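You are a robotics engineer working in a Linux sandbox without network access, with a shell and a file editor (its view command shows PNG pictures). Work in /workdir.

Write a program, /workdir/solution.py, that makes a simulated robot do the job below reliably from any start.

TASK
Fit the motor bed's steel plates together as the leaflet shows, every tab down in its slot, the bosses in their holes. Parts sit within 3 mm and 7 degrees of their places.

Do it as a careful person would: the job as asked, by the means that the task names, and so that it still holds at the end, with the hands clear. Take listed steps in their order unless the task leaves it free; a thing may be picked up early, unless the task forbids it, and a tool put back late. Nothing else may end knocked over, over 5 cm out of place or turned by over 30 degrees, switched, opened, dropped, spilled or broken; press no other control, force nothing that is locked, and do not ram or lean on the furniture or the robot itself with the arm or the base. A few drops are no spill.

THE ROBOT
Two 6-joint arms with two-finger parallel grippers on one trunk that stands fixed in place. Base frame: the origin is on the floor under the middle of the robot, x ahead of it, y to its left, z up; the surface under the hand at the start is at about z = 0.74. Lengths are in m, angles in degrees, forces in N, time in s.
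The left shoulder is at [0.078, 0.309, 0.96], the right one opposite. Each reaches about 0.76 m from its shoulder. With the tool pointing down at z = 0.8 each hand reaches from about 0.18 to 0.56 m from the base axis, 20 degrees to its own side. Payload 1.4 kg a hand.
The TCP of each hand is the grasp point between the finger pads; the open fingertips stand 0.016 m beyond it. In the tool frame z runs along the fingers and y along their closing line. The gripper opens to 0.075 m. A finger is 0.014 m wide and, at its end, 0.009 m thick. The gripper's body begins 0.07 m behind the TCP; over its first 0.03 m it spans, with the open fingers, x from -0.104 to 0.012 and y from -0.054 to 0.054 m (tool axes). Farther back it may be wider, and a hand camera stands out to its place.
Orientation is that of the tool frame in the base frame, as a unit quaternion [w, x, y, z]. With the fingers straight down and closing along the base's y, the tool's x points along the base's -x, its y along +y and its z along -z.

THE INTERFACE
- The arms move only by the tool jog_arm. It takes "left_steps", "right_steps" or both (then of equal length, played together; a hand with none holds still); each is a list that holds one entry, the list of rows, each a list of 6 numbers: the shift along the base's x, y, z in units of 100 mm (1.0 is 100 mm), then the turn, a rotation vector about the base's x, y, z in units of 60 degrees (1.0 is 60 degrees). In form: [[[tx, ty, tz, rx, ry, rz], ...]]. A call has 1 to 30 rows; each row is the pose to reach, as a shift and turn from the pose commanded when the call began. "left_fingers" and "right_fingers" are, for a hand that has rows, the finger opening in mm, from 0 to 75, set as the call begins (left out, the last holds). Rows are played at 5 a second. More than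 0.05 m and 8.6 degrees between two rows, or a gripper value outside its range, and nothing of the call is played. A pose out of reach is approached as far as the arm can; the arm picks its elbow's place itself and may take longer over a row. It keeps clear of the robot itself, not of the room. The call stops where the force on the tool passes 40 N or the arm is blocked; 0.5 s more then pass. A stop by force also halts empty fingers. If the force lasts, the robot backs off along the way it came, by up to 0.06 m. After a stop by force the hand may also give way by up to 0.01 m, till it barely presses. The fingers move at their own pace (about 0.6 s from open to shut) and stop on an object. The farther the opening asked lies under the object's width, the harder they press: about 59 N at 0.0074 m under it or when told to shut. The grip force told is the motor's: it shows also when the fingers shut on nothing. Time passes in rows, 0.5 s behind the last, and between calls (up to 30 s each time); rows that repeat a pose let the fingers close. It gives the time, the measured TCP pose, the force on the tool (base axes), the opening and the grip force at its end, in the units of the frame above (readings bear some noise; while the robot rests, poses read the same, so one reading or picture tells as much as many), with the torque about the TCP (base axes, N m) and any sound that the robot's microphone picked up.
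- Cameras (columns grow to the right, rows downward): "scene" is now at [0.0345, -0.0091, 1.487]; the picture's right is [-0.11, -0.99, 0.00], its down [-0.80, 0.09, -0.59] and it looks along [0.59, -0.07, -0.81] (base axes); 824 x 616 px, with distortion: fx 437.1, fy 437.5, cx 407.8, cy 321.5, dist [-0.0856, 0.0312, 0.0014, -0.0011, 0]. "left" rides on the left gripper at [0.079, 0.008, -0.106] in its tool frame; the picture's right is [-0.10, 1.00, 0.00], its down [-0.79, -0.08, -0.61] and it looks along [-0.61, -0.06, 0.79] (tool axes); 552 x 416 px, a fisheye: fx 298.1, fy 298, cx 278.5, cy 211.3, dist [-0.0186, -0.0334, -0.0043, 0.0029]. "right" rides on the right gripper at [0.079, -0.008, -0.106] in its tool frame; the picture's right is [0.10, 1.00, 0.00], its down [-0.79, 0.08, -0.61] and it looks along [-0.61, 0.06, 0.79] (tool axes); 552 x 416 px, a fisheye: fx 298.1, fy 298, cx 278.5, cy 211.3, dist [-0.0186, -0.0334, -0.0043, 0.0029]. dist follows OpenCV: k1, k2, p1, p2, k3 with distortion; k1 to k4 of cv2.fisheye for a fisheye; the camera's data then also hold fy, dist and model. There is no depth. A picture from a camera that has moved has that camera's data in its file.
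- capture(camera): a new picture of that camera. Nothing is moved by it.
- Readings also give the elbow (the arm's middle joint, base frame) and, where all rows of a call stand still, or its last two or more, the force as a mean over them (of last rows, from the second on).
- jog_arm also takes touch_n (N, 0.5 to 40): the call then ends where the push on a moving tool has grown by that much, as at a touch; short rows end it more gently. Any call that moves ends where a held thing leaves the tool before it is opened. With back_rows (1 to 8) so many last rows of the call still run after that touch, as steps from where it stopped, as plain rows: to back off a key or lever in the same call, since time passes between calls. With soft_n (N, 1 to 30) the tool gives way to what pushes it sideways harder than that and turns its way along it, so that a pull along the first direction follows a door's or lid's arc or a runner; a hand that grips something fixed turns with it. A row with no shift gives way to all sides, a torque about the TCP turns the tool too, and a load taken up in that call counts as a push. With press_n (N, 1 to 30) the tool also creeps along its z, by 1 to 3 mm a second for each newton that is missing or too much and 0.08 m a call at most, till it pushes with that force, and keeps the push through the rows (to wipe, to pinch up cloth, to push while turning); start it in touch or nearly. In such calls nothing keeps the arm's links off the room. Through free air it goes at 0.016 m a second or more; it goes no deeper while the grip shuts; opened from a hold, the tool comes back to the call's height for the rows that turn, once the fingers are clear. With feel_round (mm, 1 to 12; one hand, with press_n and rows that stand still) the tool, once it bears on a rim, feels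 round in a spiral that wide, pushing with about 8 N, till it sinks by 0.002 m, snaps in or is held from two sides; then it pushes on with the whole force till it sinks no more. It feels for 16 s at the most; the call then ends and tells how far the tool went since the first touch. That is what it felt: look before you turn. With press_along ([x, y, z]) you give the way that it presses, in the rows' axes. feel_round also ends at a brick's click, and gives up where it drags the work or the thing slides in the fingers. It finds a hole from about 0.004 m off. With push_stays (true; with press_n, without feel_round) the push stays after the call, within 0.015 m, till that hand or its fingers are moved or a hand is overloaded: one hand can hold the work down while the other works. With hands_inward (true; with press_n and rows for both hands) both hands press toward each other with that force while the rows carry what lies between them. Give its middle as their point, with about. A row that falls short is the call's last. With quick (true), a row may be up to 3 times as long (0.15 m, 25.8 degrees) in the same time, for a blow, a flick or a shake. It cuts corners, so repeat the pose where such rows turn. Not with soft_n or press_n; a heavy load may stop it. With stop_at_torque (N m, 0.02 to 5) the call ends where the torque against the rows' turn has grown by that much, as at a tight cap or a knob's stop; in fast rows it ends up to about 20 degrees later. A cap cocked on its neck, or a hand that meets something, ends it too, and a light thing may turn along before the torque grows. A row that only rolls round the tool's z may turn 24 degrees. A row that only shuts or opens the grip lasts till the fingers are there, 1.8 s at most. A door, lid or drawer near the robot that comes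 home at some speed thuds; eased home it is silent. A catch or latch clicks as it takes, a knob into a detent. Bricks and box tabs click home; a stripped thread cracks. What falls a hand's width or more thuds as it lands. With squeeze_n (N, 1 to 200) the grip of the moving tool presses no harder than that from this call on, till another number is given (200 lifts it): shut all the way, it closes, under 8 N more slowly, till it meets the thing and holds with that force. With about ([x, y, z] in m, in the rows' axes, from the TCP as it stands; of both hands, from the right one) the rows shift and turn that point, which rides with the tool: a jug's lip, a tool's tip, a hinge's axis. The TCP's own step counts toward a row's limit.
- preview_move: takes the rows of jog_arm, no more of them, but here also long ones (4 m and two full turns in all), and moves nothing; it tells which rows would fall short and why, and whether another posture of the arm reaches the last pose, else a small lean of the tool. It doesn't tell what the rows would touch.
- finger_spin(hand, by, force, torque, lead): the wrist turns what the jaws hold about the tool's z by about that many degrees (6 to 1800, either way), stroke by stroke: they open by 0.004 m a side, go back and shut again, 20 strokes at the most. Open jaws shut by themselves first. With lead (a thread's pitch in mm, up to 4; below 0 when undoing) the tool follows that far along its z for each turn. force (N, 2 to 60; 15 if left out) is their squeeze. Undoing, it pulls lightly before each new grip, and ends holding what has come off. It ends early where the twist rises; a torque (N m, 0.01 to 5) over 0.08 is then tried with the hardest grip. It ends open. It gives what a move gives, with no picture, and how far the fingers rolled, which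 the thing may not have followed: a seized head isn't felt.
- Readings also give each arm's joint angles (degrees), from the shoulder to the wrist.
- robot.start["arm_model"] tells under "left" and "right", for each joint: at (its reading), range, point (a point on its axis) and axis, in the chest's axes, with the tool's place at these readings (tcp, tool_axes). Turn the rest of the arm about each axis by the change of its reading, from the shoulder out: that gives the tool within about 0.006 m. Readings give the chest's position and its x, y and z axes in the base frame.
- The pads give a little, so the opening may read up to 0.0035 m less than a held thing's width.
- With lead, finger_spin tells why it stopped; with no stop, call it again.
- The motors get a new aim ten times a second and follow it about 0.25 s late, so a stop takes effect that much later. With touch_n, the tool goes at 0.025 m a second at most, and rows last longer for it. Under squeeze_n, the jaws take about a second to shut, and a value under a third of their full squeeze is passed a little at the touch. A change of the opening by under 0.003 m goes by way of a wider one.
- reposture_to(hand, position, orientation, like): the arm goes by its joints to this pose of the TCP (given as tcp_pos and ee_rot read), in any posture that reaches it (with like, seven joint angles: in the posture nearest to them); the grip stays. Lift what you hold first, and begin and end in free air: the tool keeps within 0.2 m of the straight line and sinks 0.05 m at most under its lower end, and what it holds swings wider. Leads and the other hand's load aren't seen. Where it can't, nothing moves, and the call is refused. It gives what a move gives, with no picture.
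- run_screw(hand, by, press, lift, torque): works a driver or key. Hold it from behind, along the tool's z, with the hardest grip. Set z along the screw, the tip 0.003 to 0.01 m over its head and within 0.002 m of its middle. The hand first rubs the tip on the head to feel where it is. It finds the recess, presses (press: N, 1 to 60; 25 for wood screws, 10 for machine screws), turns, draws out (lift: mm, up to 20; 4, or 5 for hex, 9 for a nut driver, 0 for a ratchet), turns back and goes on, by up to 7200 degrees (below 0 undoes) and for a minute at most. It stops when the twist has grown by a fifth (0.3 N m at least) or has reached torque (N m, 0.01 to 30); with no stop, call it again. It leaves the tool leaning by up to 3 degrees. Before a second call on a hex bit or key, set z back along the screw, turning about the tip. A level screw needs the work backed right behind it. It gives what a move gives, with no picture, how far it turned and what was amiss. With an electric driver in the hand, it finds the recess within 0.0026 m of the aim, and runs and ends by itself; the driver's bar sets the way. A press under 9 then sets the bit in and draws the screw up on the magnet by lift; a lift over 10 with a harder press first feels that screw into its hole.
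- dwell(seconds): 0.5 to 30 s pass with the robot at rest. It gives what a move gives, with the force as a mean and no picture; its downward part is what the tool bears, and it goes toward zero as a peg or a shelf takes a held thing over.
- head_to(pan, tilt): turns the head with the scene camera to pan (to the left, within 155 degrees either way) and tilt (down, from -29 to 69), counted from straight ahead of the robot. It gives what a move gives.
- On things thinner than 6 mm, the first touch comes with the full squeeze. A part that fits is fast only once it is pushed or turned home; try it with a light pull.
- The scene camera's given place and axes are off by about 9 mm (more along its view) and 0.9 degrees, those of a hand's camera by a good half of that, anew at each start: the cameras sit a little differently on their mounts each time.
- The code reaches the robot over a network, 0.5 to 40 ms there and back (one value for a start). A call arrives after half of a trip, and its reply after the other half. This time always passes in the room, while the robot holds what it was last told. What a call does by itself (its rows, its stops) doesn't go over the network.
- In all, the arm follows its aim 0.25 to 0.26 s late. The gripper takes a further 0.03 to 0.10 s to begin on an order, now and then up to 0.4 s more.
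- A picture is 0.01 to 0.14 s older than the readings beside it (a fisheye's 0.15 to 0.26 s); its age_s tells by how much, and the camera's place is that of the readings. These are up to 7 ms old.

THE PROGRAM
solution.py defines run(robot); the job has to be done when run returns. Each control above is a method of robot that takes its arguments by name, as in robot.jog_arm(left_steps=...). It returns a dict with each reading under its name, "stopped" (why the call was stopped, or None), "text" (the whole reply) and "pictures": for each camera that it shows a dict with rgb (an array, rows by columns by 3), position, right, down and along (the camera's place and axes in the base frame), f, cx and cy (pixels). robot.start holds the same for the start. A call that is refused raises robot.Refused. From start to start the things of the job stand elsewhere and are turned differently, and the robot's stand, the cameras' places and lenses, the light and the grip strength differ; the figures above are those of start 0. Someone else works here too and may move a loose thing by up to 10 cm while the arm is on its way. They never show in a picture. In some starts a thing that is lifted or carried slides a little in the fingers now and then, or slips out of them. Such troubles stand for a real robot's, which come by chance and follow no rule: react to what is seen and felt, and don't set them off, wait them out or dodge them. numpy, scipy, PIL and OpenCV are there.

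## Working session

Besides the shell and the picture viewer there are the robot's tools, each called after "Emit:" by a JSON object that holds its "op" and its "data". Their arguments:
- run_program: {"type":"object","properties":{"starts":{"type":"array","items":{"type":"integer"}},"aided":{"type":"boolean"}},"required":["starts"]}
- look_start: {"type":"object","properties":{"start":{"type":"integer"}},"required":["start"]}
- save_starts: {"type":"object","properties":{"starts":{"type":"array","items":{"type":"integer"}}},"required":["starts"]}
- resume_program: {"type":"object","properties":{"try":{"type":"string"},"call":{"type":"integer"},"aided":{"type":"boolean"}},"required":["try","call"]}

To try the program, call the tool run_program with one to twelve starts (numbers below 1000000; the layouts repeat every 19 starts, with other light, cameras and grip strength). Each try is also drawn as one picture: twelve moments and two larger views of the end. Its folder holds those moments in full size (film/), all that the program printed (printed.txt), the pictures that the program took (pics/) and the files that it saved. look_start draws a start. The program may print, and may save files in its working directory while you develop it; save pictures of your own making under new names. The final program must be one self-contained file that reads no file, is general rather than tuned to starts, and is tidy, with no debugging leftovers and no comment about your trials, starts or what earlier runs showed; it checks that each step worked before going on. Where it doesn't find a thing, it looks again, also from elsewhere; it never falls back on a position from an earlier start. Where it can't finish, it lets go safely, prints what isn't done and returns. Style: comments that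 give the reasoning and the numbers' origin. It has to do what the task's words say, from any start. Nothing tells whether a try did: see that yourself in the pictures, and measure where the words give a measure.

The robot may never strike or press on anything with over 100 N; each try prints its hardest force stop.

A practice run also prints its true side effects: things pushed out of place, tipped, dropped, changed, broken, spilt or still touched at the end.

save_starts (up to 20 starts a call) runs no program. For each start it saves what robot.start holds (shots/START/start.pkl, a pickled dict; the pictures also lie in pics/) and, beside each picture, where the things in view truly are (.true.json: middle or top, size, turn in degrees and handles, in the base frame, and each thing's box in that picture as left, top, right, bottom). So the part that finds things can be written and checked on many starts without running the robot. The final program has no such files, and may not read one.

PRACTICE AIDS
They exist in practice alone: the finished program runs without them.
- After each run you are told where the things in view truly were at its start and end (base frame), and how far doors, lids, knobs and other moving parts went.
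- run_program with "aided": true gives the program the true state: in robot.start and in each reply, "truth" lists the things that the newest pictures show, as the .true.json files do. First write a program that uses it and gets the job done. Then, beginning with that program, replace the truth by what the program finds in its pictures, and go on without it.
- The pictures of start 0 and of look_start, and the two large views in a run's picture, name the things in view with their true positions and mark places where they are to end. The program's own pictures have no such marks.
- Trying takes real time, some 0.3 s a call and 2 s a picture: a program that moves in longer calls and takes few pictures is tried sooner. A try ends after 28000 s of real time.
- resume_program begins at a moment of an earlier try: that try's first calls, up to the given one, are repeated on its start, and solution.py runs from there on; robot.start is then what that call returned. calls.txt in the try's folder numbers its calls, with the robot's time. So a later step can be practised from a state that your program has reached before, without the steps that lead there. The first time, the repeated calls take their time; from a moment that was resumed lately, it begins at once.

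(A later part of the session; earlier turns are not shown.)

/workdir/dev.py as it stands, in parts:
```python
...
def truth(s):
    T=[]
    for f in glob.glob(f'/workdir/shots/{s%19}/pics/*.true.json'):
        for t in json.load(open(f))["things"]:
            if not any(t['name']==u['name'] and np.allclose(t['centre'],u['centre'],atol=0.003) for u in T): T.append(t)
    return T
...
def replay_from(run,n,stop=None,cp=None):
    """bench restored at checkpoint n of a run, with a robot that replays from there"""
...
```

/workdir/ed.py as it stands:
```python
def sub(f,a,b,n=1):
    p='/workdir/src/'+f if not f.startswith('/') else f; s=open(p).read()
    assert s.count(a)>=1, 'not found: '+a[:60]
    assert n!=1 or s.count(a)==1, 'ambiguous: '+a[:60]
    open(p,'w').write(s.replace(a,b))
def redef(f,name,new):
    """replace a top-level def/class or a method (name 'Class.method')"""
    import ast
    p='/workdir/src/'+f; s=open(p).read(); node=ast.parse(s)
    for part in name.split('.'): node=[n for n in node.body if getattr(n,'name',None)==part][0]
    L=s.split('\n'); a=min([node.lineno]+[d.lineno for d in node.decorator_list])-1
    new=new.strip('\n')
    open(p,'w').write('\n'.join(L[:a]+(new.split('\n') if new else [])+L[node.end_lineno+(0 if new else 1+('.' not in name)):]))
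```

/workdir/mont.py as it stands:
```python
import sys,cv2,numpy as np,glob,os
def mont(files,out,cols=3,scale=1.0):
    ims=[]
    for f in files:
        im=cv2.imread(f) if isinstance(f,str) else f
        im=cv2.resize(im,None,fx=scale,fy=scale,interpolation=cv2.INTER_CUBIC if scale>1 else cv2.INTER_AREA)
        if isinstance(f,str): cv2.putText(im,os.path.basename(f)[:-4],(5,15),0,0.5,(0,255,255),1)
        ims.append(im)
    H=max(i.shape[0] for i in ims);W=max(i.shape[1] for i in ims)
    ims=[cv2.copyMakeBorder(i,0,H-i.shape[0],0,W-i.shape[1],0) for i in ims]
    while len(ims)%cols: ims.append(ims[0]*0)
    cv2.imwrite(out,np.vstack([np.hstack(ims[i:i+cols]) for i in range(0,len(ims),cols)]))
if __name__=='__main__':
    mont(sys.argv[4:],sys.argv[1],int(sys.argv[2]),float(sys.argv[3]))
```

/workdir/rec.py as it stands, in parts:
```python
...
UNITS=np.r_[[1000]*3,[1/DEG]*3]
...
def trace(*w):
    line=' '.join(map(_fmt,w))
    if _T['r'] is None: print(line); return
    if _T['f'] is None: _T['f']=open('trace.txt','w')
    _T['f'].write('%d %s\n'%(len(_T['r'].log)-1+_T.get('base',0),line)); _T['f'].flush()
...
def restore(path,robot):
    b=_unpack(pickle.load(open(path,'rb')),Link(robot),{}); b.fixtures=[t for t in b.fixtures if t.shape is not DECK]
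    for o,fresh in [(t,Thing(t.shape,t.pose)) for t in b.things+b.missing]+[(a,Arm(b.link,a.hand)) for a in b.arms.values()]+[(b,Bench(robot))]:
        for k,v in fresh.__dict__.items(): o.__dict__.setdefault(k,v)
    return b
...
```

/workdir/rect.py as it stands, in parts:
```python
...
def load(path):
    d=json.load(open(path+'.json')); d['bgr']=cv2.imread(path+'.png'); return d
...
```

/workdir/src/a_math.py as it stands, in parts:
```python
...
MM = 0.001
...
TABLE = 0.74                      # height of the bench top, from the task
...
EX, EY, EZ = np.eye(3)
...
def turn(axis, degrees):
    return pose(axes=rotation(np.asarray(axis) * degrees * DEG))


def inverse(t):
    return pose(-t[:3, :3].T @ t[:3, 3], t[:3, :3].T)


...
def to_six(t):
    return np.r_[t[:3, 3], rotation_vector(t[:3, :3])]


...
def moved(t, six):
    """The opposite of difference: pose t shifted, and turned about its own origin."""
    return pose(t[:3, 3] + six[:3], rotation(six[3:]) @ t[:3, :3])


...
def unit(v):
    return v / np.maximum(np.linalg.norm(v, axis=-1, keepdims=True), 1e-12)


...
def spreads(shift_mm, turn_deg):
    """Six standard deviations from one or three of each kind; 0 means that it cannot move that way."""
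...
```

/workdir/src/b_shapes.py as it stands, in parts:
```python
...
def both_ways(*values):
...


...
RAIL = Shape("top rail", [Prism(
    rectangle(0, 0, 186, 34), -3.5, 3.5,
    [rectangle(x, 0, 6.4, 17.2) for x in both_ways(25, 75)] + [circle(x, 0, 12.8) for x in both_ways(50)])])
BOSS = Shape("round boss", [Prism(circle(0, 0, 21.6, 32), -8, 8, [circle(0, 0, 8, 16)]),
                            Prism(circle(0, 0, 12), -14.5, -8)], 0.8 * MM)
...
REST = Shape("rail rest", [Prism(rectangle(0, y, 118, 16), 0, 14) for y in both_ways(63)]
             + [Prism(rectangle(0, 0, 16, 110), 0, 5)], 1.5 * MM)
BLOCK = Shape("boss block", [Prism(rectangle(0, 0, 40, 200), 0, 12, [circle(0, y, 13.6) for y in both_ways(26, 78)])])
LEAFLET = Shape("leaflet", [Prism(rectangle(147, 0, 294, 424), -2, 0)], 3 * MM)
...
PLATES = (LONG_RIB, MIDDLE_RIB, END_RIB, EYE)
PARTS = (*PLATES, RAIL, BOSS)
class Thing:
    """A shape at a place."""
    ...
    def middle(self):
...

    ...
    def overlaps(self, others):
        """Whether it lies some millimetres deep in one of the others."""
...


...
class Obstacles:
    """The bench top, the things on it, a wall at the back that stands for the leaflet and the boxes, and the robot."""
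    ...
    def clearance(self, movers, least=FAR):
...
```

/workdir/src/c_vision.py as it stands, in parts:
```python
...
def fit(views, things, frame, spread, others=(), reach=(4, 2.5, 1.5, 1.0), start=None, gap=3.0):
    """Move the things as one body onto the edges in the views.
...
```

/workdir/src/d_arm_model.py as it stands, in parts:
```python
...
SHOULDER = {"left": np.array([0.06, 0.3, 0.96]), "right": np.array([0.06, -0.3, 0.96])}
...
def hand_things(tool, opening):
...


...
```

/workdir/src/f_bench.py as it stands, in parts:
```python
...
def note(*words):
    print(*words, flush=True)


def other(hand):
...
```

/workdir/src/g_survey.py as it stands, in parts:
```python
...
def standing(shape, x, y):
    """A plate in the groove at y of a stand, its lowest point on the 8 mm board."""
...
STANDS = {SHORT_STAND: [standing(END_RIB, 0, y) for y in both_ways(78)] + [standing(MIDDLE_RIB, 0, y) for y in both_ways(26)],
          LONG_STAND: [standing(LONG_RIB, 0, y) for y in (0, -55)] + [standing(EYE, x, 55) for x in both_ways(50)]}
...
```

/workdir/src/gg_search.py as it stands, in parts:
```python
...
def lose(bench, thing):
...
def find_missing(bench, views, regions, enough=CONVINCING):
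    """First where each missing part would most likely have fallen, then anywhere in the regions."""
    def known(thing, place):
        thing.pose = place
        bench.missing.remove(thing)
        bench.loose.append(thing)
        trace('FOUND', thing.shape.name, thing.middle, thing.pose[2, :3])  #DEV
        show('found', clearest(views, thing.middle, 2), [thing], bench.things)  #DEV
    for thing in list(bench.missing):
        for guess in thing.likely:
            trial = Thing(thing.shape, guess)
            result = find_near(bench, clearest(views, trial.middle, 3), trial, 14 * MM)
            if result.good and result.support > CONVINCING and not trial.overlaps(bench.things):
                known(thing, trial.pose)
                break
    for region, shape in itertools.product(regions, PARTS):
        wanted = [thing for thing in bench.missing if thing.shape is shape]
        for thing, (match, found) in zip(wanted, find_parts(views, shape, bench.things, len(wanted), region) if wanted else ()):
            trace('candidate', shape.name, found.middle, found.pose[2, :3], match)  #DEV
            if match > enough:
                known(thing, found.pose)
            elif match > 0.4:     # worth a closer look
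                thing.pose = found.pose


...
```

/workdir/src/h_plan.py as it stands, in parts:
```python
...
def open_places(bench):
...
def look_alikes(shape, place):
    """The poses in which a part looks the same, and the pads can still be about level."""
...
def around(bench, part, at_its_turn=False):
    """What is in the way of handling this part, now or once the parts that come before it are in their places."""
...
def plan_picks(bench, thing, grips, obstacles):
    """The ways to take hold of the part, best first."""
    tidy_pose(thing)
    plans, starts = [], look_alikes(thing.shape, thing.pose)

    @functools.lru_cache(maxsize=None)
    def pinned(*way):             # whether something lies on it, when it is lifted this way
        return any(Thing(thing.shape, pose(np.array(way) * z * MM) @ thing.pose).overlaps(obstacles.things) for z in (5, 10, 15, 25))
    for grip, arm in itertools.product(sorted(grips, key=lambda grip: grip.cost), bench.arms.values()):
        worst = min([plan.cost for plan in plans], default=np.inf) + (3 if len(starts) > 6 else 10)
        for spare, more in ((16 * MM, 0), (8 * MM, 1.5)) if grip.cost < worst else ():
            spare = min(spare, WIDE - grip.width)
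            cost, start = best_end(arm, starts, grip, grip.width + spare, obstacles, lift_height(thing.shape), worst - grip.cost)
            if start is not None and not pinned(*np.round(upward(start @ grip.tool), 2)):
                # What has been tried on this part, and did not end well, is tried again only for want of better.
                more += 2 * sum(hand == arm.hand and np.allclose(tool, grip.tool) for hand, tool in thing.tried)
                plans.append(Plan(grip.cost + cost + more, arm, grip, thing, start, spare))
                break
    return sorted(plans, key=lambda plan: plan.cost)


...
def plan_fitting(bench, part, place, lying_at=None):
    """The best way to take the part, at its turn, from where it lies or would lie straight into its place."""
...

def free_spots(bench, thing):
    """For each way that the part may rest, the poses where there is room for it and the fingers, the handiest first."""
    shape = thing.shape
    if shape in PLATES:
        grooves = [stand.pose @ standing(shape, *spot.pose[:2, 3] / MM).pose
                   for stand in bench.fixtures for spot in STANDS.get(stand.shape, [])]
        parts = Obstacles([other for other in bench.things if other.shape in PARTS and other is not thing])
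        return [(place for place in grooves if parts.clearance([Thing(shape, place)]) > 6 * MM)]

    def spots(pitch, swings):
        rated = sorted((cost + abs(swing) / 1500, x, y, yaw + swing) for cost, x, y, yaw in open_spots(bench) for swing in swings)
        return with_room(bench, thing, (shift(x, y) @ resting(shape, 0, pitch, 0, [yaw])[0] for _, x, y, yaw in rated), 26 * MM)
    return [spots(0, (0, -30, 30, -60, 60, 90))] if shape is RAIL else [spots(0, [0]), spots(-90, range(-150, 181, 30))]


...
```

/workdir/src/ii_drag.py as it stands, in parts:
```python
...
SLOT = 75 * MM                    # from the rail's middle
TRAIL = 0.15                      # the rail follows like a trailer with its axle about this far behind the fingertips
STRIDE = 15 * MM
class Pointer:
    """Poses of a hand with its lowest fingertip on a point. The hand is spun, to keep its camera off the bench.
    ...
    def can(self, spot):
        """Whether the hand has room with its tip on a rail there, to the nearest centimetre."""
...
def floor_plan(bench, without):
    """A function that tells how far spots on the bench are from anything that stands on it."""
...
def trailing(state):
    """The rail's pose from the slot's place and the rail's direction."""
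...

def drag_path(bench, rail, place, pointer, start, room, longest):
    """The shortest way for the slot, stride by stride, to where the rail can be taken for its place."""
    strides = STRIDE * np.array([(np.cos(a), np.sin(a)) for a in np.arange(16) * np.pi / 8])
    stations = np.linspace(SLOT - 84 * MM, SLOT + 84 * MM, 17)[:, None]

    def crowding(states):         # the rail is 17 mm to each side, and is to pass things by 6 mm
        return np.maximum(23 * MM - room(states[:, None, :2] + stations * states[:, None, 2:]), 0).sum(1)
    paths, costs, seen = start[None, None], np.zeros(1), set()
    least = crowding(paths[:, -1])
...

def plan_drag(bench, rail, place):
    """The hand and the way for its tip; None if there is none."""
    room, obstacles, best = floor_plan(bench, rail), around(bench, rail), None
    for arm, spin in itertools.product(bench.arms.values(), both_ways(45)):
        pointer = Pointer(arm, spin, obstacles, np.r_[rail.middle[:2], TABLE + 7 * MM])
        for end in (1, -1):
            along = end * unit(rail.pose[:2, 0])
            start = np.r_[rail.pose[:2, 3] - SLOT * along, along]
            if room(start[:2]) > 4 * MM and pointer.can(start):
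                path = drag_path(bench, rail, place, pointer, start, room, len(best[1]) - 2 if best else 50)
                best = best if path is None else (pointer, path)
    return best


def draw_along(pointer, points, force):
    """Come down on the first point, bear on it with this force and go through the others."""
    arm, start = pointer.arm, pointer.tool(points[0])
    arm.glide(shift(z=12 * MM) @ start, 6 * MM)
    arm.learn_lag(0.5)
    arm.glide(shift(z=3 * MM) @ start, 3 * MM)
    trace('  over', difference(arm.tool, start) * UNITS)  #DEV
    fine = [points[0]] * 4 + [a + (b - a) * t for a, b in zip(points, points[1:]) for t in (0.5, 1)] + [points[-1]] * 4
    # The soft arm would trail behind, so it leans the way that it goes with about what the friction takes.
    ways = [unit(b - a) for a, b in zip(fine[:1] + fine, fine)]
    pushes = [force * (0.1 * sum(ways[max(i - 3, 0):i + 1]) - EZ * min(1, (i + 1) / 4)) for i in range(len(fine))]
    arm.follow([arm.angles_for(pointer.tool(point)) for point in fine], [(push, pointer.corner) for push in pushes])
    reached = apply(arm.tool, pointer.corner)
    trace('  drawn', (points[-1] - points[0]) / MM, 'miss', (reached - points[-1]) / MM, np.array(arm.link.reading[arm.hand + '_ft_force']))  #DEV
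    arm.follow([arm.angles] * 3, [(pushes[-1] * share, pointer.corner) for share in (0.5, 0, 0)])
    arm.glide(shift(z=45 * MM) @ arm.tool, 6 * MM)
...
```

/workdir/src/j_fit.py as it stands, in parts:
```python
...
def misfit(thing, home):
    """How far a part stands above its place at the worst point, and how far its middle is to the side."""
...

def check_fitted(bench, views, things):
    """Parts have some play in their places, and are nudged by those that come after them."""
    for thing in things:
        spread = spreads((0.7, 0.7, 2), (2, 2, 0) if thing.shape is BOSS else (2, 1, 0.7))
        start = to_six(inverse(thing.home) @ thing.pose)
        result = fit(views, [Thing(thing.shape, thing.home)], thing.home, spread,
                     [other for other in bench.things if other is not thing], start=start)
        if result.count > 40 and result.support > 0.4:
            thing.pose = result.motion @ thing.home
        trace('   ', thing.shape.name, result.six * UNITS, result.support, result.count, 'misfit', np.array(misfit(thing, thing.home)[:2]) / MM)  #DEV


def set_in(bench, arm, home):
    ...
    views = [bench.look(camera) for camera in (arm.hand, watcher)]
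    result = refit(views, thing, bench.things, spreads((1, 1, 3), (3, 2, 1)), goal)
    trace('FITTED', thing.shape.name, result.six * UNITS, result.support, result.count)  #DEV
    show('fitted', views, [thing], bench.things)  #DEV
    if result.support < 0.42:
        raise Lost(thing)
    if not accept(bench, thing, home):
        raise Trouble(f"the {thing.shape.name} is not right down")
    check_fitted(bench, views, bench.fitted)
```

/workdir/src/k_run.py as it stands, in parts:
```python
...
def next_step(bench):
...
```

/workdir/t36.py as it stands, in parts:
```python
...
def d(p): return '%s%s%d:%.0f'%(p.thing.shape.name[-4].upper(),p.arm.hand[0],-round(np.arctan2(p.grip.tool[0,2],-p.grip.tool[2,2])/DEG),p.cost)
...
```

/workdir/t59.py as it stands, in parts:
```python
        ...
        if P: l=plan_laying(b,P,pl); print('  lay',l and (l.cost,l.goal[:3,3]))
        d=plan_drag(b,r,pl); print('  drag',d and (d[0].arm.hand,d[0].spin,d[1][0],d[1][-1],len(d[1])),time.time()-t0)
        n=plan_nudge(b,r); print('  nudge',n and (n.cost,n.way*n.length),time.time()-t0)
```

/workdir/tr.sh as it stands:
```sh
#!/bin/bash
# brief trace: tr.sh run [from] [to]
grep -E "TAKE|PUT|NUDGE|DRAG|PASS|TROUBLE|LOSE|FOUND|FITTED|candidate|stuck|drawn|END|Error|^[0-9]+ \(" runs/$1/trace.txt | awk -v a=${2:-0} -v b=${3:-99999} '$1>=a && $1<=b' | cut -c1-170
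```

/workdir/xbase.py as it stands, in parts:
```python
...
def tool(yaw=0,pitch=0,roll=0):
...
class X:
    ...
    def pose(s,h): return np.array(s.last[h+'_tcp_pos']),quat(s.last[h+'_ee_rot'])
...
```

```bash
cd /workdir && cp -r src v/src_025 && cat > /tmp/e.py <<'E'
from ed import *
redef('ii_drag.py','drag_path','''
def drag_paths(pointer, start, room):
    """Stride by stride: the best ways for the slot to all that is newly in reach, how crowded they end, and their costs."""
    strides = STRIDE * np.array([(np.cos(a), np.sin(a)) for a in np.arange(16) * np.pi / 8])
    stations = np.linspace(SLOT - 84 * MM, SLOT + 84 * MM, 17)[:, None]

    def crowding(states):         # the rail is 17 mm to each side, and is to pass things by 6 mm
        return np.maximum(23 * MM - room(states[:, None, :2] + stations * states[:, None, 2:]), 0).sum(1)
    paths, costs, seen = start[None, None], np.zeros(1), set()
    least = crowding(paths[:, -1])
    while True:
        last = np.repeat(paths[:, -1], len(strides), 0)
        parent, moves = np.repeat(np.arange(len(paths)), len(strides)), np.tile(strides, (len(paths), 1))
        states = np.c_[last[:, :2] + moves, unit(TRAIL * last[:, 2:] - moves)]
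        crowd = crowding(states)
        bend = np.linalg.norm(moves - (paths[:, -1, :2] - paths[:, -2, :2])[parent], axis=1) if paths.shape[1] > 1 else 0
        total = costs[parent] + crowd + bend ** 2 / STRIDE
        # It is pulled or swung but not pushed, and never gets more crowded than it has been.
        fine = (crowd < 1.1 * least[parent] + 3 * MM) & (np.sum(moves * last[:, 2:], 1) < 0.25 * STRIDE) & (room(states[:, :2]) > 4 * MM)
        cells, kept = np.rint(states / [0.012, 0.012, 0.12, 0.12]).astype(int).tolist(), []
        for i in np.flatnonzero(fine)[np.argsort(total[fine])]:
            if tuple(cells[i]) not in seen and pointer.can(states[i]):
                seen.add(tuple(cells[i]))
                kept.append(i)
        if not kept:
            return
        paths = np.concatenate([paths[parent[kept]], states[kept, None]], 1)
        costs, least = total[kept], np.minimum(least[parent], crowd)[kept]
        yield paths, crowd[kept], costs


def promise(states, room):
    """How far the rail's middle is inside the hands' reach, and how much room the fingers have beside it."""
    middles = states[:, :2] + SLOT * states[:, 2:]
    ways = [middles - shoulder[:2] for shoulder in SHOULDER.values()]
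    # The hands reach 0.47 m when pointing down, and up to 0.17 m more along the rail when it points their way.
    spare = np.max([0.47 + 0.17 * np.abs(np.sum(unit(way) * states[:, 2:], 1)) - np.linalg.norm(way, axis=1) for way in ways], 0)
    return np.minimum(spare, 0.03), np.minimum(room(middles) - 31 * MM, 10 * MM)
''')
redef('ii_drag.py','plan_drag','''
def plan_drag(bench, rail, place):
    """The hand and the shortest way for its tip to where the rail can be taken for its place; None if there is none.

    For a rail that has given trouble, a way to where it merely lies freer or nearer will do.
    """
    room, obstacles, searches = floor_plan(bench, rail), around(bench, rail), []
    for arm, spin in itertools.product(bench.arms.values(), both_ways(45)):
        pointer = Pointer(arm, spin, obstacles, np.r_[rail.middle[:2], TABLE + 7 * MM])
        for end in (1, -1):
            along = end * unit(rail.pose[:2, 0])
            start = np.r_[rail.pose[:2, 3] - SLOT * along, along]
            if room(start[:2]) > 4 * MM and pointer.can(start):
                searches.append((pointer, drag_paths(pointer, start, room)))
    most, hopeful = -np.inf, None
    for stride, (pointer, search) in itertools.product(range(50), searches):
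        for paths, crowd, costs in itertools.islice(search, 1):
            spare, beside = promise(paths[:, -1], room)
            ready = np.flatnonzero((spare > 0) & (beside > 0) & (crowd == 0))
            if len(ready) and stride > 0:
                path = paths[ready[np.argmin((costs - spare - 3 * beside)[ready])]]
                plan = plan_fitting(bench, rail, place, trailing(path[-1]))
                if plan and plan.cost < 14:
                    return pointer, path
            hope = spare + 3 * beside - crowd - stride * MM
            if stride > 1 and hope.max() > most:
                most, hopeful = hope.max(), (pointer, paths[hope.argmax()])
    return hopeful if rail.balks else None
''')
sub('h_plan.py','''        return any(Thing(thing.shape, pose(np.array(way) * z * MM) @ thing.pose).overlaps(obstacles.things) for z in (5, 10, 15, 25))''',
'''        return any(Thing(thing.shape, pose(np.array(way) * z * MM) @ thing.pose).overlaps(beside) for z in (5, 10, 15, 25))''')
sub('h_plan.py','''    plans, starts = [], look_alikes(thing.shape, thing.pose)
''','''    plans, starts = [], look_alikes(thing.shape, thing.pose)
    beside = [other for other in obstacles.things if not thing.overlaps([other])]     # an overlap is only an error of sight
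''')
sub('h_plan.py','''def free_spots(bench, thing):
    """For each way that the part may rest, the poses where there is room for it and the fingers, the handiest first."""
    shape = thing.shape
    if shape in PLATES:
        grooves = [stand.pose @ standing(shape, *spot.pose[:2, 3] / MM).pose
                   for stand in bench.fixtures for spot in STANDS.get(stand.shape, [])]
        parts = Obstacles([other for other in bench.things if other.shape in PARTS and other is not thing])
        return [(place for place in grooves if parts.clearance([Thing(shape, place)]) > 6 * MM)]
''','''def free_grooves(bench, thing):
    """The poses in which a plate could stand in one of the stands."""
    grooves = [stand.pose @ standing(thing.shape, *spot.pose[:2, 3] / MM).pose
               for stand in bench.fixtures for spot in STANDS.get(stand.shape, []) if thing.shape in PLATES]
    parts = Obstacles([other for other in bench.things if other.shape in PARTS and other is not thing])
    return [place for place in grooves if parts.clearance([Thing(thing.shape, place)]) > 6 * MM]


def free_spots(bench, thing):
    """For each way that the part may rest, the poses where there is room for it and the fingers, the handiest first."""
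    shape = thing.shape
    if shape in PLATES:
        return [free_grooves(bench, thing)]
''')
sub('gg_search.py','for guess in thing.likely:','for guess in thing.likely + free_grooves(bench, thing):')
redef('j_fit.py','check_fitted','''
def check_fitted(bench, views):
    """Parts have some play in their places, and are nudged by those that come after them. One that is out is looked for."""
    for thing in list(bench.fitted):
        spread = spreads((0.7, 0.7, 2), (2, 2, 0) if thing.shape is BOSS else (2, 1, 0.7))
        start = to_six(inverse(thing.home) @ thing.pose)
        result = fit(views, [Thing(thing.shape, thing.home)], thing.home, spread,
                     [other for other in bench.things if other is not thing], start=start)
        if result.count > 40 and result.support > 0.4:
            thing.pose = result.motion @ thing.home
        trace('   ', thing.shape.name, result.six * UNITS, result.support, result.count, 'misfit', np.array(misfit(thing, thing.home)[:2]) / MM)  #DEV
        if result.count > 100 and (result.support < 0.42 or misfit(thing, thing.home)[0] > 4.5 * MM):
            note(f"the {thing.shape.name} may have come out of its place")
            lose(bench, thing)
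''')
sub('j_fit.py','check_fitted(bench, views, bench.fitted)','check_fitted(bench, views)')
E
PYTHONPATH=. python3 /tmp/e.py && python3 t59.py 025_start53 78 367; grep -h misfit runs/025*/trace.txt | awk '{n=NF; c=$(n-3); s=$(n-4); h=$(n-1); gsub(/\[/,"",h); if (c>100) print s, h, $0}' | sort -n | head -5 | cut -c1-150;  grep -h misfit runs/025*/trace.txt | awk '{n=NF; c=$(n-3); s=$(n-4); h=$(n-1); gsub(/\[/,"",h); if (c>100) print h, $0}' | sort -n | tail -5 | cut -c1-150
```

```text
78 [('top rail', array([ 0.44, -0.42,  0.74]), 1), ('round boss', array([ 0.44, -0.15,  0.75]), 1), ('round boss', array([0.59, 0.05, 0.75]), 0), ('round boss', array([ 0.62, -0.19,  0.75]), 0), ('round boss', array([ 0.56, -0.1 ,  0.75]), 0), ('top rail', array([ 0.52, -0.01,  0.75]), 0)]
 rail [ 0.44 -0.42  0.74] [-0.    0.01  1.  ] picks [(np.float64(1.7), 'right', array([-2., 10.])), (np.float64(1.8), 'right', array([  2., -10.])), (np.float64(2.0), 'right', array([  3., -20.])), (np.float64(2.4), 'right', array([-10.,   0.]))] fit 3.2564492073400086 0.34535694122314453
  lay (np.float64(3.3951622160706867), array([ 0.44, -0.42,  0.74]))
  drag ('right', -45, array([ 0.37, -0.4 ,  0.95, -0.3 ]), array([ 0.34, -0.42,  0.99, -0.14]), 3) 1.163318157196045
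  nudge (np.float64(3.692161781439272), array([-0.04,  0.02,  0.  ])) 16.36768889427185
 rail [ 0.52 -0.01  0.75] [-0.01  0.37  0.93] picks [] fit None 0.3754403591156006
  drag None 0.6093060970306396
  nudge None 2.3170101642608643
367 [('round boss', array([ 0.44, -0.15,  0.75]), 6), ('round boss', array([0.59, 0.05, 0.75]), 6), ('round boss', array([ 0.62, -0.19,  0.75]), 6), ('round boss', array([ 0.56, -0.1 ,  0.75]), 6), ('top rail', array([ 0.52, -0.01,  0.75]), 6)]
 rail [ 0.52 -0.01  0.75] [-0.01  0.37  0.93] picks [] fit None 0.4807724952697754
  drag None 0.67429518699646
  nudge None 2.508857488632202
0.51 0.05 455     long rib [-0.07 0.76 -0.41 1.85 0.22 0.53] 0.51 314 misfit [0.05 0.17]
0.52 0.71 479     square middle rib [0.11 0.28 0.61 0.58 0.07 -0.27] 0.52 111 misfit [0.71 0.14]
0.53 1.83 370     sloped end rib [-0.43 0.14 0.62 -1.65 -0.84 0.19] 0.53 116 misfit [1.83 1.12]
0.57 1.59 479     sloped end rib [-0.32 0.25 0.93 -0.08 0.48 0.20] 0.57 128 misfit [1.59 0.31]
0.58 1.01 521     long rib [0.34 0.09 0.26 0.87 -0.41 0.06] 0.58 271 misfit [1.01 0.37]
1.83 370     sloped end rib [-0.43 0.14 0.62 -1.65 -0.84 0.19] 0.53 116 misfit [1.83 1.12]
1.84 466     sloped end rib [0.09 -0.08 0.27 -0.78 1.13 0.22] 0.67 162 misfit [1.84 0.60]
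2.03 428     top rail [0.20 -0.13 0.73 -0.44 0.72 0.01] 0.71 323 misfit [2.03 0.24]
2.78 483     long rib [-0.47 0.04 1.37 0.37 0.80 0.08] 0.61 218 misfit [2.78 0.17]
2.88 479     long rib [0.42 -1.06 2.39 -1.33 -0.25 0.09] 0.71 132 misfit [2.88 0.49]
```

```bash
cd /workdir && cat > t60.py <<'E'
from dev import *
b=replay_from('025_start53',78)
rail=[t for t in b.loose if t.shape is RAIL][-1]
room=floor_plan(b,rail); obstacles=around(b,rail)
for arm, spin in itertools.product(b.arms.values(), both_ways(45)):
    pointer = Pointer(arm, spin, obstacles, np.r_[rail.middle[:2], TABLE + 7 * MM])
    for end in (1,-1):
        along = end * unit(rail.pose[:2, 0]); start = np.r_[rail.pose[:2, 3] - SLOT * along, along]
        p=np.r_[start[:2],TABLE+0.007]; T=hand_things(pointer.tool(p),0)
        print(arm.hand,spin,start,room(start[:2])*1000,pointer.can(start),[(o.shape.name,round(1000*Obstacles([o],floor=0).clearance(T),1)) for o in b.things if o is not rail and Obstacles([o],floor=0).clearance(T)<0.01], round(1000*Obstacles([]).clearance(T),1))
        if pointer.can(start):
            for n,(paths,crowd,costs) in enumerate(drag_paths(pointer,start,room)):
                if n<6: print('   ',n,len(paths),(crowd*1000).min(),paths[crowd.argmin(),-1]*1000)
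E
python3 t60.py
```

```text
left -45 [ 0.6  -0.01 -1.   -0.02] 51.968998 True [] 7.4
    0 4 8.424794 [ 599.35    4.5  -992.8  -119.8 ]
    1 7 1.0310001 [ 599.35   19.5  -976.36 -216.16]
    2 8 0.60619974 [ 614.35   19.5  -980.42 -196.9 ]
    3 7 0.60619974 [ 634.42   19.98 -984.53 -175.21]
    4 3 3.2123997 [ 644.35   19.5  -986.59 -163.21]
    5 1 34.999996 [ 654.95   30.11 -962.34 -271.84]
left -45 [ 0.45 -0.01  1.    0.02] 44.000004 True [] 7.2
    0 3 0.21240115 [449.38   1.41 996.86 -79.12]
    1 4 0.99999833 [ 449.38   16.41  984.24 -176.85]
    2 1 11.999998 [ 424.91   17.75  983.93 -178.53]
left 45 [ 0.6  -0.01 -1.   -0.02] 51.968998 True [] 7.4
    0 4 8.424794 [ 599.35    4.5  -992.8  -119.8 ]
    1 7 1.0310001 [ 599.35   19.5  -976.36 -216.16]
    2 8 0.60619974 [ 614.35   19.5  -980.42 -196.9 ]
    3 7 0.60619974 [ 634.42   19.98 -984.53 -175.21]
    4 3 3.2123997 [ 644.35   19.5  -986.59 -163.21]
    5 1 40.999992 [ 660.69   28.97 -965.86 -259.05]
left 45 [ 0.45 -0.01  1.    0.02] 44.000004 True [] 7.2
    0 3 0.21240115 [449.38   1.41 996.86 -79.12]
    1 4 0.99999833 [ 449.38   16.41  984.24 -176.85]
    2 1 11.999998 [ 424.91   17.75  983.93 -178.53]
right -45 [ 0.6  -0.01 -1.   -0.02] 51.968998 True [] 7.3
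    0 4 8.424794 [ 599.35    4.5  -992.8  -119.8 ]
    1 7 1.0310001 [ 599.35   19.5  -976.36 -216.16]
    2 8 0.60619974 [ 614.35   19.5  -980.42 -196.9 ]
    3 7 0.60619974 [ 634.42   19.98 -984.53 -175.21]
    4 3 3.2123997 [ 644.35   19.5  -986.59 -163.21]
    5 1 40.999992 [ 660.69   28.97 -965.86 -259.05]
right -45 [ 0.45 -0.01  1.    0.02] 44.000004 True [] 7.2
    0 3 0.21240115 [449.38   1.41 996.86 -79.12]
    1 4 0.99999833 [ 449.38   16.41  984.24 -176.85]
    2 1 11.999998 [ 424.91   17.75  983.93 -178.53]
right 45 [ 0.6  -0.01 -1.   -0.02] 51.968998 True [] 7.3
    0 4 8.424794 [ 599.35    4.5  -992.8  -119.8 ]
    1 7 1.0310001 [ 599.35   19.5  -976.36 -216.16]
    2 8 0.60619974 [ 614.35   19.5  -980.42 -196.9 ]
    3 6 0.60619974 [ 634.42   19.98 -984.53 -175.21]
    4 2 3.2123997 [ 644.35   19.5  -986.59 -163.21]
right 45 [ 0.45 -0.01  1.    0.02] 44.000004 True [] 7.2
    0 3 0.21240115 [449.38   1.41 996.86 -79.12]
    1 4 0.0 [ 438.77   12.01  990.29 -138.99]
    2 1 11.999998 [ 424.91   17.75  983.93 -178.53]
```

```bash
cd /workdir && cat > /tmp/e.py <<'E'
from ed import *
redef('ii_drag.py','drag_paths','''
def crowding(states, room):
    """The rail is 17 mm to each side, and is to pass things by 6 mm; what that lacks, summed along it."""
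    stations = np.linspace(SLOT - 84 * MM, SLOT + 84 * MM, 17)[:, None]
    return np.maximum(23 * MM - room(states[:, None, :2] + stations * states[:, None, 2:]), 0).sum(1)


def drag_paths(pointer, start, room):
    """Stride by stride, the best ways for the slot to all that is newly in reach, and their costs."""
    strides = STRIDE * np.array([(np.cos(a), np.sin(a)) for a in np.arange(16) * np.pi / 8])
    paths, costs, seen = start[None, None], np.zeros(1), set()
    least = crowding(paths[:, -1], room)
    while True:
        last = np.repeat(paths[:, -1], len(strides), 0)
        parent, moves = np.repeat(np.arange(len(paths)), len(strides)), np.tile(strides, (len(paths), 1))
        states = np.c_[last[:, :2] + moves, unit(TRAIL * last[:, 2:] - moves)]
        crowd = crowding(states, room)
        bend = np.linalg.norm(moves - (paths[:, -1, :2] - paths[:, -2, :2])[parent], axis=1) if paths.shape[1] > 1 else 0
        total = costs[parent] + crowd + bend ** 2 / STRIDE
        # It is pulled or swung but not pushed, and never gets more crowded than it has been.
        fine = (crowd < 1.1 * least[parent] + 3 * MM) & (np.sum(moves * last[:, 2:], 1) < 0.25 * STRIDE) & (room(states[:, :2]) > 4 * MM)
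        cells, kept = np.rint(states / [0.012, 0.012, 0.12, 0.12]).astype(int).tolist(), []
        for i in np.flatnonzero(fine)[np.argsort(total[fine])]:
            if tuple(cells[i]) not in seen and pointer.can(states[i]):
                seen.add(tuple(cells[i]))
                kept.append(i)
        if not kept:
            return
        paths = np.concatenate([paths[parent[kept]], states[kept, None]], 1)
        costs, least = total[kept], np.minimum(least[parent], crowd)[kept]
        yield paths, costs
''')
redef('ii_drag.py','promise','''
def outlook(states, room):
    """How far the rail's middle is inside the hands' reach, and what it lacks of lying free with room for the fingers."""
    middles = states[:, :2] + SLOT * states[:, 2:]
    ways = [middles - shoulder[:2] for shoulder in SHOULDER.values()]
    # The hands reach 0.47 m when pointing down, and up to 0.17 m more along the rail when it points their way.
    spare = np.max([0.47 + 0.17 * np.abs(np.sum(unit(way) * states[:, 2:], 1)) - np.linalg.norm(way, axis=1) for way in ways], 0)
    return np.minimum(spare, 0.03), crowding(states, room) + 3 * np.maximum(38 * MM - room(middles), 0)
''')
redef('ii_drag.py','plan_drag','''
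def plan_drag(bench, rail, place):
    """The hand and the shortest way for its tip to where the rail can be taken for its place.

    Failing that, the way to where it lies most free and near, from where its other end may be drawn; else None.
    """
    room, obstacles, searches = floor_plan(bench, rail), around(bench, rail), []
    starts = np.array([np.r_[rail.pose[:2, 3] - SLOT * along, along] for along in both_ways(unit(rail.pose[:2, 0]))])
    for arm, spin in itertools.product(bench.arms.values(), both_ways(45)):
        pointer = Pointer(arm, spin, obstacles, np.r_[rail.middle[:2], TABLE + 7 * MM])
        searches += [(pointer, drag_paths(pointer, start, room)) for start in starts if room(start[:2]) > 4 * MM and pointer.can(start)]
    most, hopeful = np.subtract(*outlook(starts, room)).max() + (8 - 15 * rail.balks) * MM, None
    for stride, (pointer, search) in itertools.product(range(50), searches):
        for paths, costs in itertools.islice(search, 1):
            spare, lack = outlook(paths[:, -1], room)
            ready = np.flatnonzero((spare > 0) & (lack == 0))
            if len(ready):
                path = paths[ready[np.argmin((costs - spare)[ready])]]
                plan = plan_fitting(bench, rail, place, trailing(path[-1]))
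                if plan and plan.cost < 14:
                    return pointer, path
            hope = spare - lack - stride * MM
            if stride > 0 and hope.max() > most:
                most, hopeful = hope.max(), (pointer, paths[hope.argmax()])
    return hopeful
''')
E
PYTHONPATH=. python3 /tmp/e.py
cat > t61.py <<'E'
# dry run from the first checkpoints of real runs
exec(open('t36.py').read().split('for s in map')[0])
def first_cp(run):
    for n in sorted(int(os.path.basename(f)[2:-4]) for f in glob.glob('/workdir/runs/%s/cp*.pkl'%run)):
        class R: start=pickle.load(open('/workdir/shots/0/start.pkl','rb'))
        b=restore('/workdir/runs/%s/cp%d.pkl'%(run,n),R)
        if not b.missing: return b
def dry(b,name):
    global out
    t0=time.process_time(); out=[]; n=0
    while open_places(b) and n<50:
        n+=1
        try: next_step(b)
        except Trouble as e:
            out.append('TROUBLE(%s)'%e); n+=8
    print(name,'OK' if not open_places(b) else 'FAIL',*out,'%.0fs'%(time.process_time()-t0),flush=True)
if __name__=='__main__':
  for run in sys.argv[1:]: dry(first_cp(run),run+' L%d'%(int(run.split('start')[1])%19))
E
python3 t61.py 025_start53; ls runs | grep -E "^02[1-5]" | tr '\n' ' '
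```

```text
025_start53 L15 OK Br0:-0>0.44,-0.15 Rr0:4>0.44,-0.42 DRAGl-45/5 | | Rr-10:3 Rr-30:5 Br-15:1 Br-15:1 Bl-30:1 Br-30:1 27s
021_start12 022_start12 023_start19 023_start20 023_start22 023_start24 023_start27 023_start28 023_start30 023_start31 023_start35 023_start37 024_start38 024_start39 024_start40 024_start41 024_start43 024_start45 024_start47 024_start48 024_start49 024_start51 025_start50 025_start53 025_start54 025_start56 025_start59 025_start60 025_start62 025_start64 025_start66 025_start67 
```

```bash
cd /workdir && cat > t62.py <<'E'
# dry runs of every layout with the calibrations and frame errors of other runs
exec(open('t61.py').read().split("if __name__")[0])
RUNS=sorted(os.path.basename(d) for d in glob.glob('/workdir/runs/02[3-9]_start*'))
def nominal(L): return [Thing(SH[n],p) for n,p in pickle.load(open('/workdir/v/all%d.pkl'%L,'rb'))]
def true_sole(L):
    c=[t for t in truth(L) if t['name']=='sole plate'][0]['centre']; return pose((c[0],c[1],0.748))
def err(sole,L): return sole.pose@turn(EZ,0 if sole.pose[0,0]>0 else 180)@inverse(true_sole(L))
def combo(L,seed):
    rng=np.random.default_rng(seed*100+L); run=RUNS[rng.integers(len(RUNS))]; b=first_cp(run); E=err(b.sole,int(run.split('start')[1])%19)
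    same=[r for r in RUNS if int(r.split('start')[1])%19==L]
    K=nominal(L) if not same or rng.random()<0.3 else first_cp(same[rng.integers(len(same))]).things
    X=E@inverse(err(K[0],L)); K=[Thing(t.shape,X@t.pose) for t in K]
    for t in K:
        if t.shape in (RAIL,BOSS,REST,BLOCK): t.pose=moved(t.pose,rng.normal(size=6)*spreads((0.7,0.7,0.2),(0,0,0.3)))
    b.sole=K[0]; b.fitted=[]; b.loose=[t for t in K if t.shape in PARTS]; b.fixtures=[t for t in K[1:] if t not in b.loose]; b.wall=[t for t in K if t.shape is LEAFLET][0].pose[0,3]+0.04
    return b,'L%d/%d %s'%(L,seed,run[9:])
if __name__=='__main__':
  for seed in map(int,sys.argv[1].split(',')):
    for L in (map(int,sys.argv[2:]) if sys.argv[2:] else range(19)): dry(*combo(L,seed))
E
export OMP_NUM_THREADS=1 OPENBLAS_NUM_THREADS=1; nohup python3 t62.py 1,3 > v/c1.txt 2>&1 &
export OMP_NUM_THREADS=1 OPENBLAS_NUM_THREADS=1; nohup python3 t62.py 2,4 > v/c2.txt 2>&1 &
sleep 570; cat /workdir/v/c1.txt /workdir/v/c2.txt | cut -c1-260
```

```text
L0/1 56 OK Br-15:0>0.47,-0.24 Bl38:3>0.38,0.15 Rl-10:4>0.44,0.42 DRAGr-45/32 DRAGr-45/22 DRAGr-45/12 | | Rl-30:4 Rr-50:6 Br-15:1 Bl-15:1 Br0:1 Br-30:1 46s
L1/1 37 OK Br0:-0>0.44,-0.42 Rl-50:5>0.44,0.45 DRAGl-45/11 | | Rl-30:4 Rl-30:4 Br-15:1 Br-30:1 Bl-15:2 Br-50:2 27s
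L2/1 41 OK Rr-50:6>0.46,-0.45 Rr-10:4>0.40,-0.57 NUDGEl-90 f3 [-0.04 -0.09 -0.  ] | | Rr-30:4 Rr-10:3 Br-30:1 Br-50:2 Br-50:2 Br-56:11 25s
L3/1 47 OK Rr0:3>0.43,-0.45 DRAGr45/5 | | Rr-10:3 Rl-10:3 Br0:1 Br-15:1 Br38:7 Br38:10 63s
L4/1 53 OK Bl-30:0>0.48,0.21 Rr0:4>0.45,-0.39 Rr-50:4>0.45,-0.48 | | Rr-20:3 Rr-10:3 Br0:1 Bl-15:1 Br-15:1 Br-30:1 34s
Traceback (most recent call last):
  File "/workdir/t62.py", line 19, in <module>
    for L in (map(int,sys.argv[2:]) if sys.argv[2:] else range(19)): dry(*combo(L,seed))
                                                                          ~~~~~^^^^^^^^
  File "/workdir/t62.py", line 9, in combo
    rng=np.random.default_rng(seed*100+L); run=RUNS[rng.integers(len(RUNS))]; b=first_cp(run); E=err(b.sole,int(run.split('start')[1])%19)
                                                                                                 ~~~^^^^^^^^^^^^^^^^^^^^^^^^^^^^^^^^^^^^^^
  File "/workdir/t62.py", line 7, in err
    def err(sole,L): return sole.pose@turn(EZ,0 if sole.pose[0,0]>0 else 180)@inverse(true_sole(L))
                                                                                      ~~~~~~~~~^^^
  File "/workdir/t62.py", line 6, in true_sole
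    c=[t for t in truth(L) if t['name']=='sole plate'][0]['centre']; return pose((c[0],c[1],0.748))
      ~~~~~~~~~~~~~~~~~~~~~~~~~~~~~~~~~~~~~~~~~~~~~~~~^^^
IndexError: list index out of range
L0/2 20 OK Br-15:0>0.49,-0.21 Bl38:4>0.40,0.18 Rl0:3>0.46,0.45 DRAGr-45/33 DRAGr-45/23 DRAGr-45/13 | | Rl-30:4 Rr-50:5 Br-15:1 Bl-15:1 Br0:1 Br20:1 47s
Traceback (most recent call last):
  File "/workdir/t62.py", line 19, in <module>
    for L in (map(int,sys.argv[2:]) if sys.argv[2:] else range(19)): dry(*combo(L,seed))
                                                                          ~~~~~^^^^^^^^
  File "/workdir/t62.py", line 9, in combo
    rng=np.random.default_rng(seed*100+L); run=RUNS[rng.integers(len(RUNS))]; b=first_cp(run); E=err(b.sole,int(run.split('start')[1])%19)
                                                                                                 ~~~^^^^^^^^^^^^^^^^^^^^^^^^^^^^^^^^^^^^^^
  File "/workdir/t62.py", line 7, in err
    def err(sole,L): return sole.pose@turn(EZ,0 if sole.pose[0,0]>0 else 180)@inverse(true_sole(L))
                                                                                      ~~~~~~~~~^^^
  File "/workdir/t62.py", line 6, in true_sole
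    c=[t for t in truth(L) if t['name']=='sole plate'][0]['centre']; return pose((c[0],c[1],0.748))
      ~~~~~~~~~~~~~~~~~~~~~~~~~~~~~~~~~~~~~~~~~~~~~~~~^^^
IndexError: list index out of range
```

```bash
cd /workdir && python3 - <<'E'
s=open('t62.py').read()
a=s.index('def true_sole'); b=s.index('def combo')
s=s[:a]+"def err(sole,L):\n    o=np.array([0.025,0.015]); c=np.round((sole.pose[:2,3]-o)/0.05)*0.05+o\n    return sole.pose@turn(EZ,0 if sole.pose[0,0]>0 else 180)@inverse(pose((c[0],c[1],0.748)))\n"+s[b:]
open('t62.py','w').write(s)
E
export OMP_NUM_THREADS=1 OPENBLAS_NUM_THREADS=1; nohup python3 t62.py 1,3 > v/c1.txt 2>&1 &
export OMP_NUM_THREADS=1 OPENBLAS_NUM_THREADS=1; nohup python3 t62.py 2,4 > v/c2.txt 2>&1 &
sleep 100; cd /workdir; cat v/c1.txt v/c2.txt | cut -c1-60; for s in 50 54 59 64 67; do echo "== $s"; ./tr.sh 025_start$s | grep -v "FITTED\|TAKE [lsq]" | cut -c1-130 | tail -n +3; done
```

```text
L0/1 56 OK Br-15:0>0.47,-0.24 Bl38:3>0.38,0.15 Rl-10:4>0.44,
L1/1 37 OK Br0:-0>0.44,-0.42 Rl-50:5>0.44,0.45 DRAGl-45/11 |
L2/1 41 OK Rr-50:6>0.46,-0.45 Rr-10:4>0.40,-0.57 NUDGEl-90 f
L0/2 20 OK Br-15:0>0.49,-0.21 Bl38:4>0.40,0.18 Rl0:3>0.46,0.
L1/2 35 OK Bl-15:0>0.43,0.45 Rl-50:5>0.40,0.57 DRAGl-45/11 |
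L2/2 28 OK Rr-50:5>0.46,-0.45 Rr-10:4>0.40,-0.57 NUDGEl-90 f
== 50
51 candidate top rail [0.530 0.031 0.758] [0.00 -0.00 1.00] 0.65
51 FOUND top rail [0.530 0.031 0.758] [0.00 -0.00 1.00]
51 TAKE round boss right -0.07 21.60 [0.00 0.00 -10.50 0.00 0.00 0.00]
57 PUT round boss [0.435 -0.210 0.754] [0.00 0.00 1.00]
64 TAKE top rail right 3.40 34.00 [0.00 0.00 -13.00 0.00 0.00 0.00]
70 PUT top rail [0.405 -0.510 0.743] [0.00 0.00 1.00]
78 TAKE round boss right 1.54 21.60 [-10.00 0.00 -0.00 0.00 90.00 0.00]
85 PUT round boss [0.465 -0.390 0.751] [1.00 0.00 0.00]
341 TAKE top rail left 1.60 34.00 [3.42 0.00 -14.43 0.00 -20.00 0.00]
373 TAKE top rail right 2.24 34.00 [1.74 0.00 -13.97 0.00 -10.00 0.00]
399 TAKE round boss right 0.60 21.60 [2.59 0.00 -11.77 0.00 -15.00 0.00]
426 TAKE round boss right 0.68 21.60 [2.59 0.00 -11.77 0.00 -15.00 0.00]
455 TAKE round boss right 0.80 21.60 [2.59 0.00 -11.77 0.00 -15.00 0.00]
478   stuck
500 TAKE round boss right 6.21 21.60 [-6.16 0.00 -15.92 0.00 38.00 0.00]
512 TROUBLE the round boss has slid too far in the fingers
512 PUT round boss [0.465 -0.390 0.754] [0.00 0.00 1.00]
521 TAKE round boss right 0.75 21.60 [0.00 0.00 -10.50 0.00 0.00 0.00]
547 END 0 open
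== 54
42 TAKE round boss left -0.07 21.60 [0.00 0.00 -10.50 0.00 0.00 0.00]
49 PUT round boss [0.411 0.210 0.754] [0.00 0.00 1.00]
58 TAKE round boss right -0.06 21.60 [0.00 0.00 -10.50 0.00 0.00 0.00]
64 PUT round boss [0.441 -0.420 0.754] [0.00 0.00 1.00]
71 DRAG left -45 [742.86 178.07 65.72 -997.84] [730.08 290.07 183.98 -982.93]
77   drawn [-23.81 112.77 -0.49] miss [-1.72 5.35 -7.30] [3.00 -0.20 4.90]
80 DRAG left -45 [731.37 297.61 355.62 -934.63] [617.37 237.96 909.14 -416.50]
85   drawn [-113.41 -60.02 4.36] miss [3.55 5.06 -4.73] [-2.00 0.20 4.10]
89 TAKE top rail right 4.38 34.00 [41.43 0.00 -13.76 0.00 -40.00 0.00]
96 PUT top rail [0.501 -0.510 0.743] [0.00 0.00 1.00]
104 NUDGE round boss right 90 12 [0.766 -0.186 0.744] [-0.020 0.046 -0.000] 3
109   drawn [-19.70 45.95 0.00] miss [8.02 -24.28 -4.96] [-0.80 -2.20 2.40]
114 TROUBLE the long rib is not quite where it was
143 TROUBLE the long rib cannot be taken as it lies
143 LOSE long rib [0.492 -0.257 0.779]
159 candidate long rib [0.487 -0.262 0.779] [0.00 -0.00 1.00] 0.63
159 FOUND long rib [0.487 -0.262 0.779] [0.00 -0.00 1.00]
377 TAKE top rail left 3.86 34.00 [6.43 0.00 -13.76 0.00 -40.00 0.00]
411 TAKE top rail right 3.26 34.00 [3.42 0.00 -14.43 0.00 -20.00 0.00]
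441 TAKE round boss right 0.97 21.60 [5.00 0.00 -11.86 0.00 -30.00 0.00]
466 TAKE round boss left 0.73 21.60 [2.59 0.00 -11.77 0.00 -15.00 0.00]
489 TAKE round boss right 1.30 21.60 [6.43 0.00 -11.26 0.00 -40.00 0.00]
521 TAKE round boss right 10.10 21.60 [8.29 0.00 -13.75 0.00 -56.00 0.00]
560 END 0 open
== 59
44 TAKE top rail right 5.52 34.00 [7.66 0.00 -12.65 0.00 -50.00 0.00]
51 PUT top rail [0.436 -0.450 0.743] [0.00 0.00 1.00]
59 TAKE top rail right 3.48 34.00 [1.74 0.00 -13.97 0.00 -10.00 0.00]
65 PUT top rail [0.376 -0.570 0.743] [0.00 0.00 1.00]
73 NUDGE round boss left -90 0 [0.731 0.032 0.746] [-0.045 -0.100 -0.000] 3
80   drawn [-44.73 -100.49 0.00] miss [6.40 11.90 -5.39] [1.80 2.30 3.00]
357 TAKE top rail right 3.54 34.00 [5.00 0.00 -14.36 0.00 -30.00 0.00]
390 TAKE top rail right 3.53 34.00 [3.42 0.00 -14.43 0.00 -20.00 0.00]
416 TAKE round boss right 0.90 21.60 [5.00 0.00 -11.86 0.00 -30.00 0.00]
448 TAKE round boss right 1.90 21.60 [7.66 0.00 -10.15 0.00 -50.00 0.00]
478 TAKE round boss right 3.37 21.60 [8.29 0.00 -13.75 0.00 -56.00 0.00]
480 TROUBLE the round boss is not quite where it was
480 TAKE round boss right 2.64 21.60 [7.66 0.00 -10.15 0.00 -50.00 0.00]
509 TAKE round boss right 14.83 21.60 [11.29 0.00 -13.75 0.00 -56.00 0.00]
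538 END 0 open
== 64
43 TAKE round boss left 0.69 21.60 [6.43 0.00 -11.26 0.00 -40.00 0.00]
49 PUT round boss [0.439 -0.180 0.754] [0.00 0.00 1.00]
58 TAKE top rail right 5.53 34.00 [40.00 0.00 -14.36 0.00 -30.00 0.00]
64 PUT top rail [0.409 -0.510 0.743] [0.00 0.00 1.00]
72 DRAG left -45 [737.39 165.59 13.89 -999.90] [709.57 307.77 160.04 -987.11]
79   drawn [-26.35 141.72 -0.12] miss [4.83 9.45 -5.75] [4.50 0.90 4.70]
82 DRAG left -45 [717.65 320.44 189.07 -981.96] [599.94 308.96 754.62 -656.16]
87   drawn [-118.04 -12.07 0.08] miss [5.83 -0.09 -3.71] [6.20 1.00 4.20]
90 NUDGE round boss right 90 0 [0.813 -0.224 0.763] [-0.110 0.000 0.000] 5
97   drawn [-110.00 0.00 0.00] miss [-1.77 0.68 -2.70] [3.30 0.30 2.40]
101 TAKE round boss left 5.23 21.60 [9.90 0.00 -1.39 0.00 -82.00 0.00]
104 TROUBLE the round boss is not quite where it was
104 TAKE round boss left 2.13 21.60 [-9.90 0.00 -1.39 0.00 82.00 0.00]
110 PUT round boss [0.439 0.450 0.751] [1.00 0.00 0.00]
367 TAKE top rail left 3.50 34.00 [6.43 0.00 -13.76 0.00 -40.00 0.00]
398 TAKE top rail right 3.33 34.00 [3.42 0.00 -14.43 0.00 -20.00 0.00]
430 TAKE round boss right 1.05 21.60 [5.00 0.00 -11.86 0.00 -30.00 0.00]
457 TAKE round boss left 1.07 21.60 [5.00 0.00 -11.86 0.00 -30.00 0.00]
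484 TAKE round boss right 1.60 21.60 [6.43 0.00 -11.26 0.00 -40.00 0.00]
518 TAKE round boss left 4.78 21.60 [-6.16 0.00 -15.92 0.00 38.00 0.00]
548 END 0 open
== 67
37 TAKE round boss left -0.07 21.60 [0.00 0.00 -10.50 0.00 0.00 0.00]
43 PUT round boss [0.468 0.210 0.754] [0.00 0.00 1.00]
53 TAKE top rail right 3.97 34.00 [6.43 0.00 -13.76 0.00 -40.00 0.00]
60 PUT top rail [0.408 -0.480 0.743] [0.00 0.00 1.00]
68 TAKE top rail right 3.49 34.00 [0.00 0.00 -13.00 0.00 0.00 0.00]
74 PUT top rail [0.348 -0.570 0.743] [0.00 0.00 1.00]
82 TAKE round boss right 14.62 22.50 [-14.49 3.88 3.25 -61.52 80.18 -80.18]
89 PUT round boss [0.438 -0.420 0.751] [0.97 0.24 0.00]
90 TROUBLE the round boss slipped out of the fingers
90 LOSE round boss [0.382 -0.231 0.886]
107 candidate round boss [0.270 -0.166 0.751] [-1.00 0.01 0.01] 0.64
107 FOUND round boss [0.270 -0.166 0.751] [-1.00 0.01 0.01]
107 TAKE round boss left 3.77 22.50 [-10.00 0.00 3.25 69.28 69.28 69.28]
114 PUT round boss [0.468 0.270 0.751] [1.00 0.00 0.00]
372 TAKE top rail right 2.03 34.00 [1.74 0.00 -13.97 0.00 -10.00 0.00]
407 TAKE top rail right 2.79 34.00 [0.00 0.00 -13.00 0.00 0.00 0.00]
442 TAKE round boss right 0.48 21.60 [0.00 0.00 -10.50 0.00 0.00 0.00]
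475 TAKE round boss left 0.57 21.60 [2.59 0.00 -11.77 0.00 -15.00 0.00]
502 TAKE round boss right 1.10 21.60 [5.00 0.00 -11.86 0.00 -30.00 0.00]
527 TAKE round boss left 5.24 21.60 [-6.16 0.00 -15.92 0.00 38.00 0.00]
552   stuck
578 END 0 open
```

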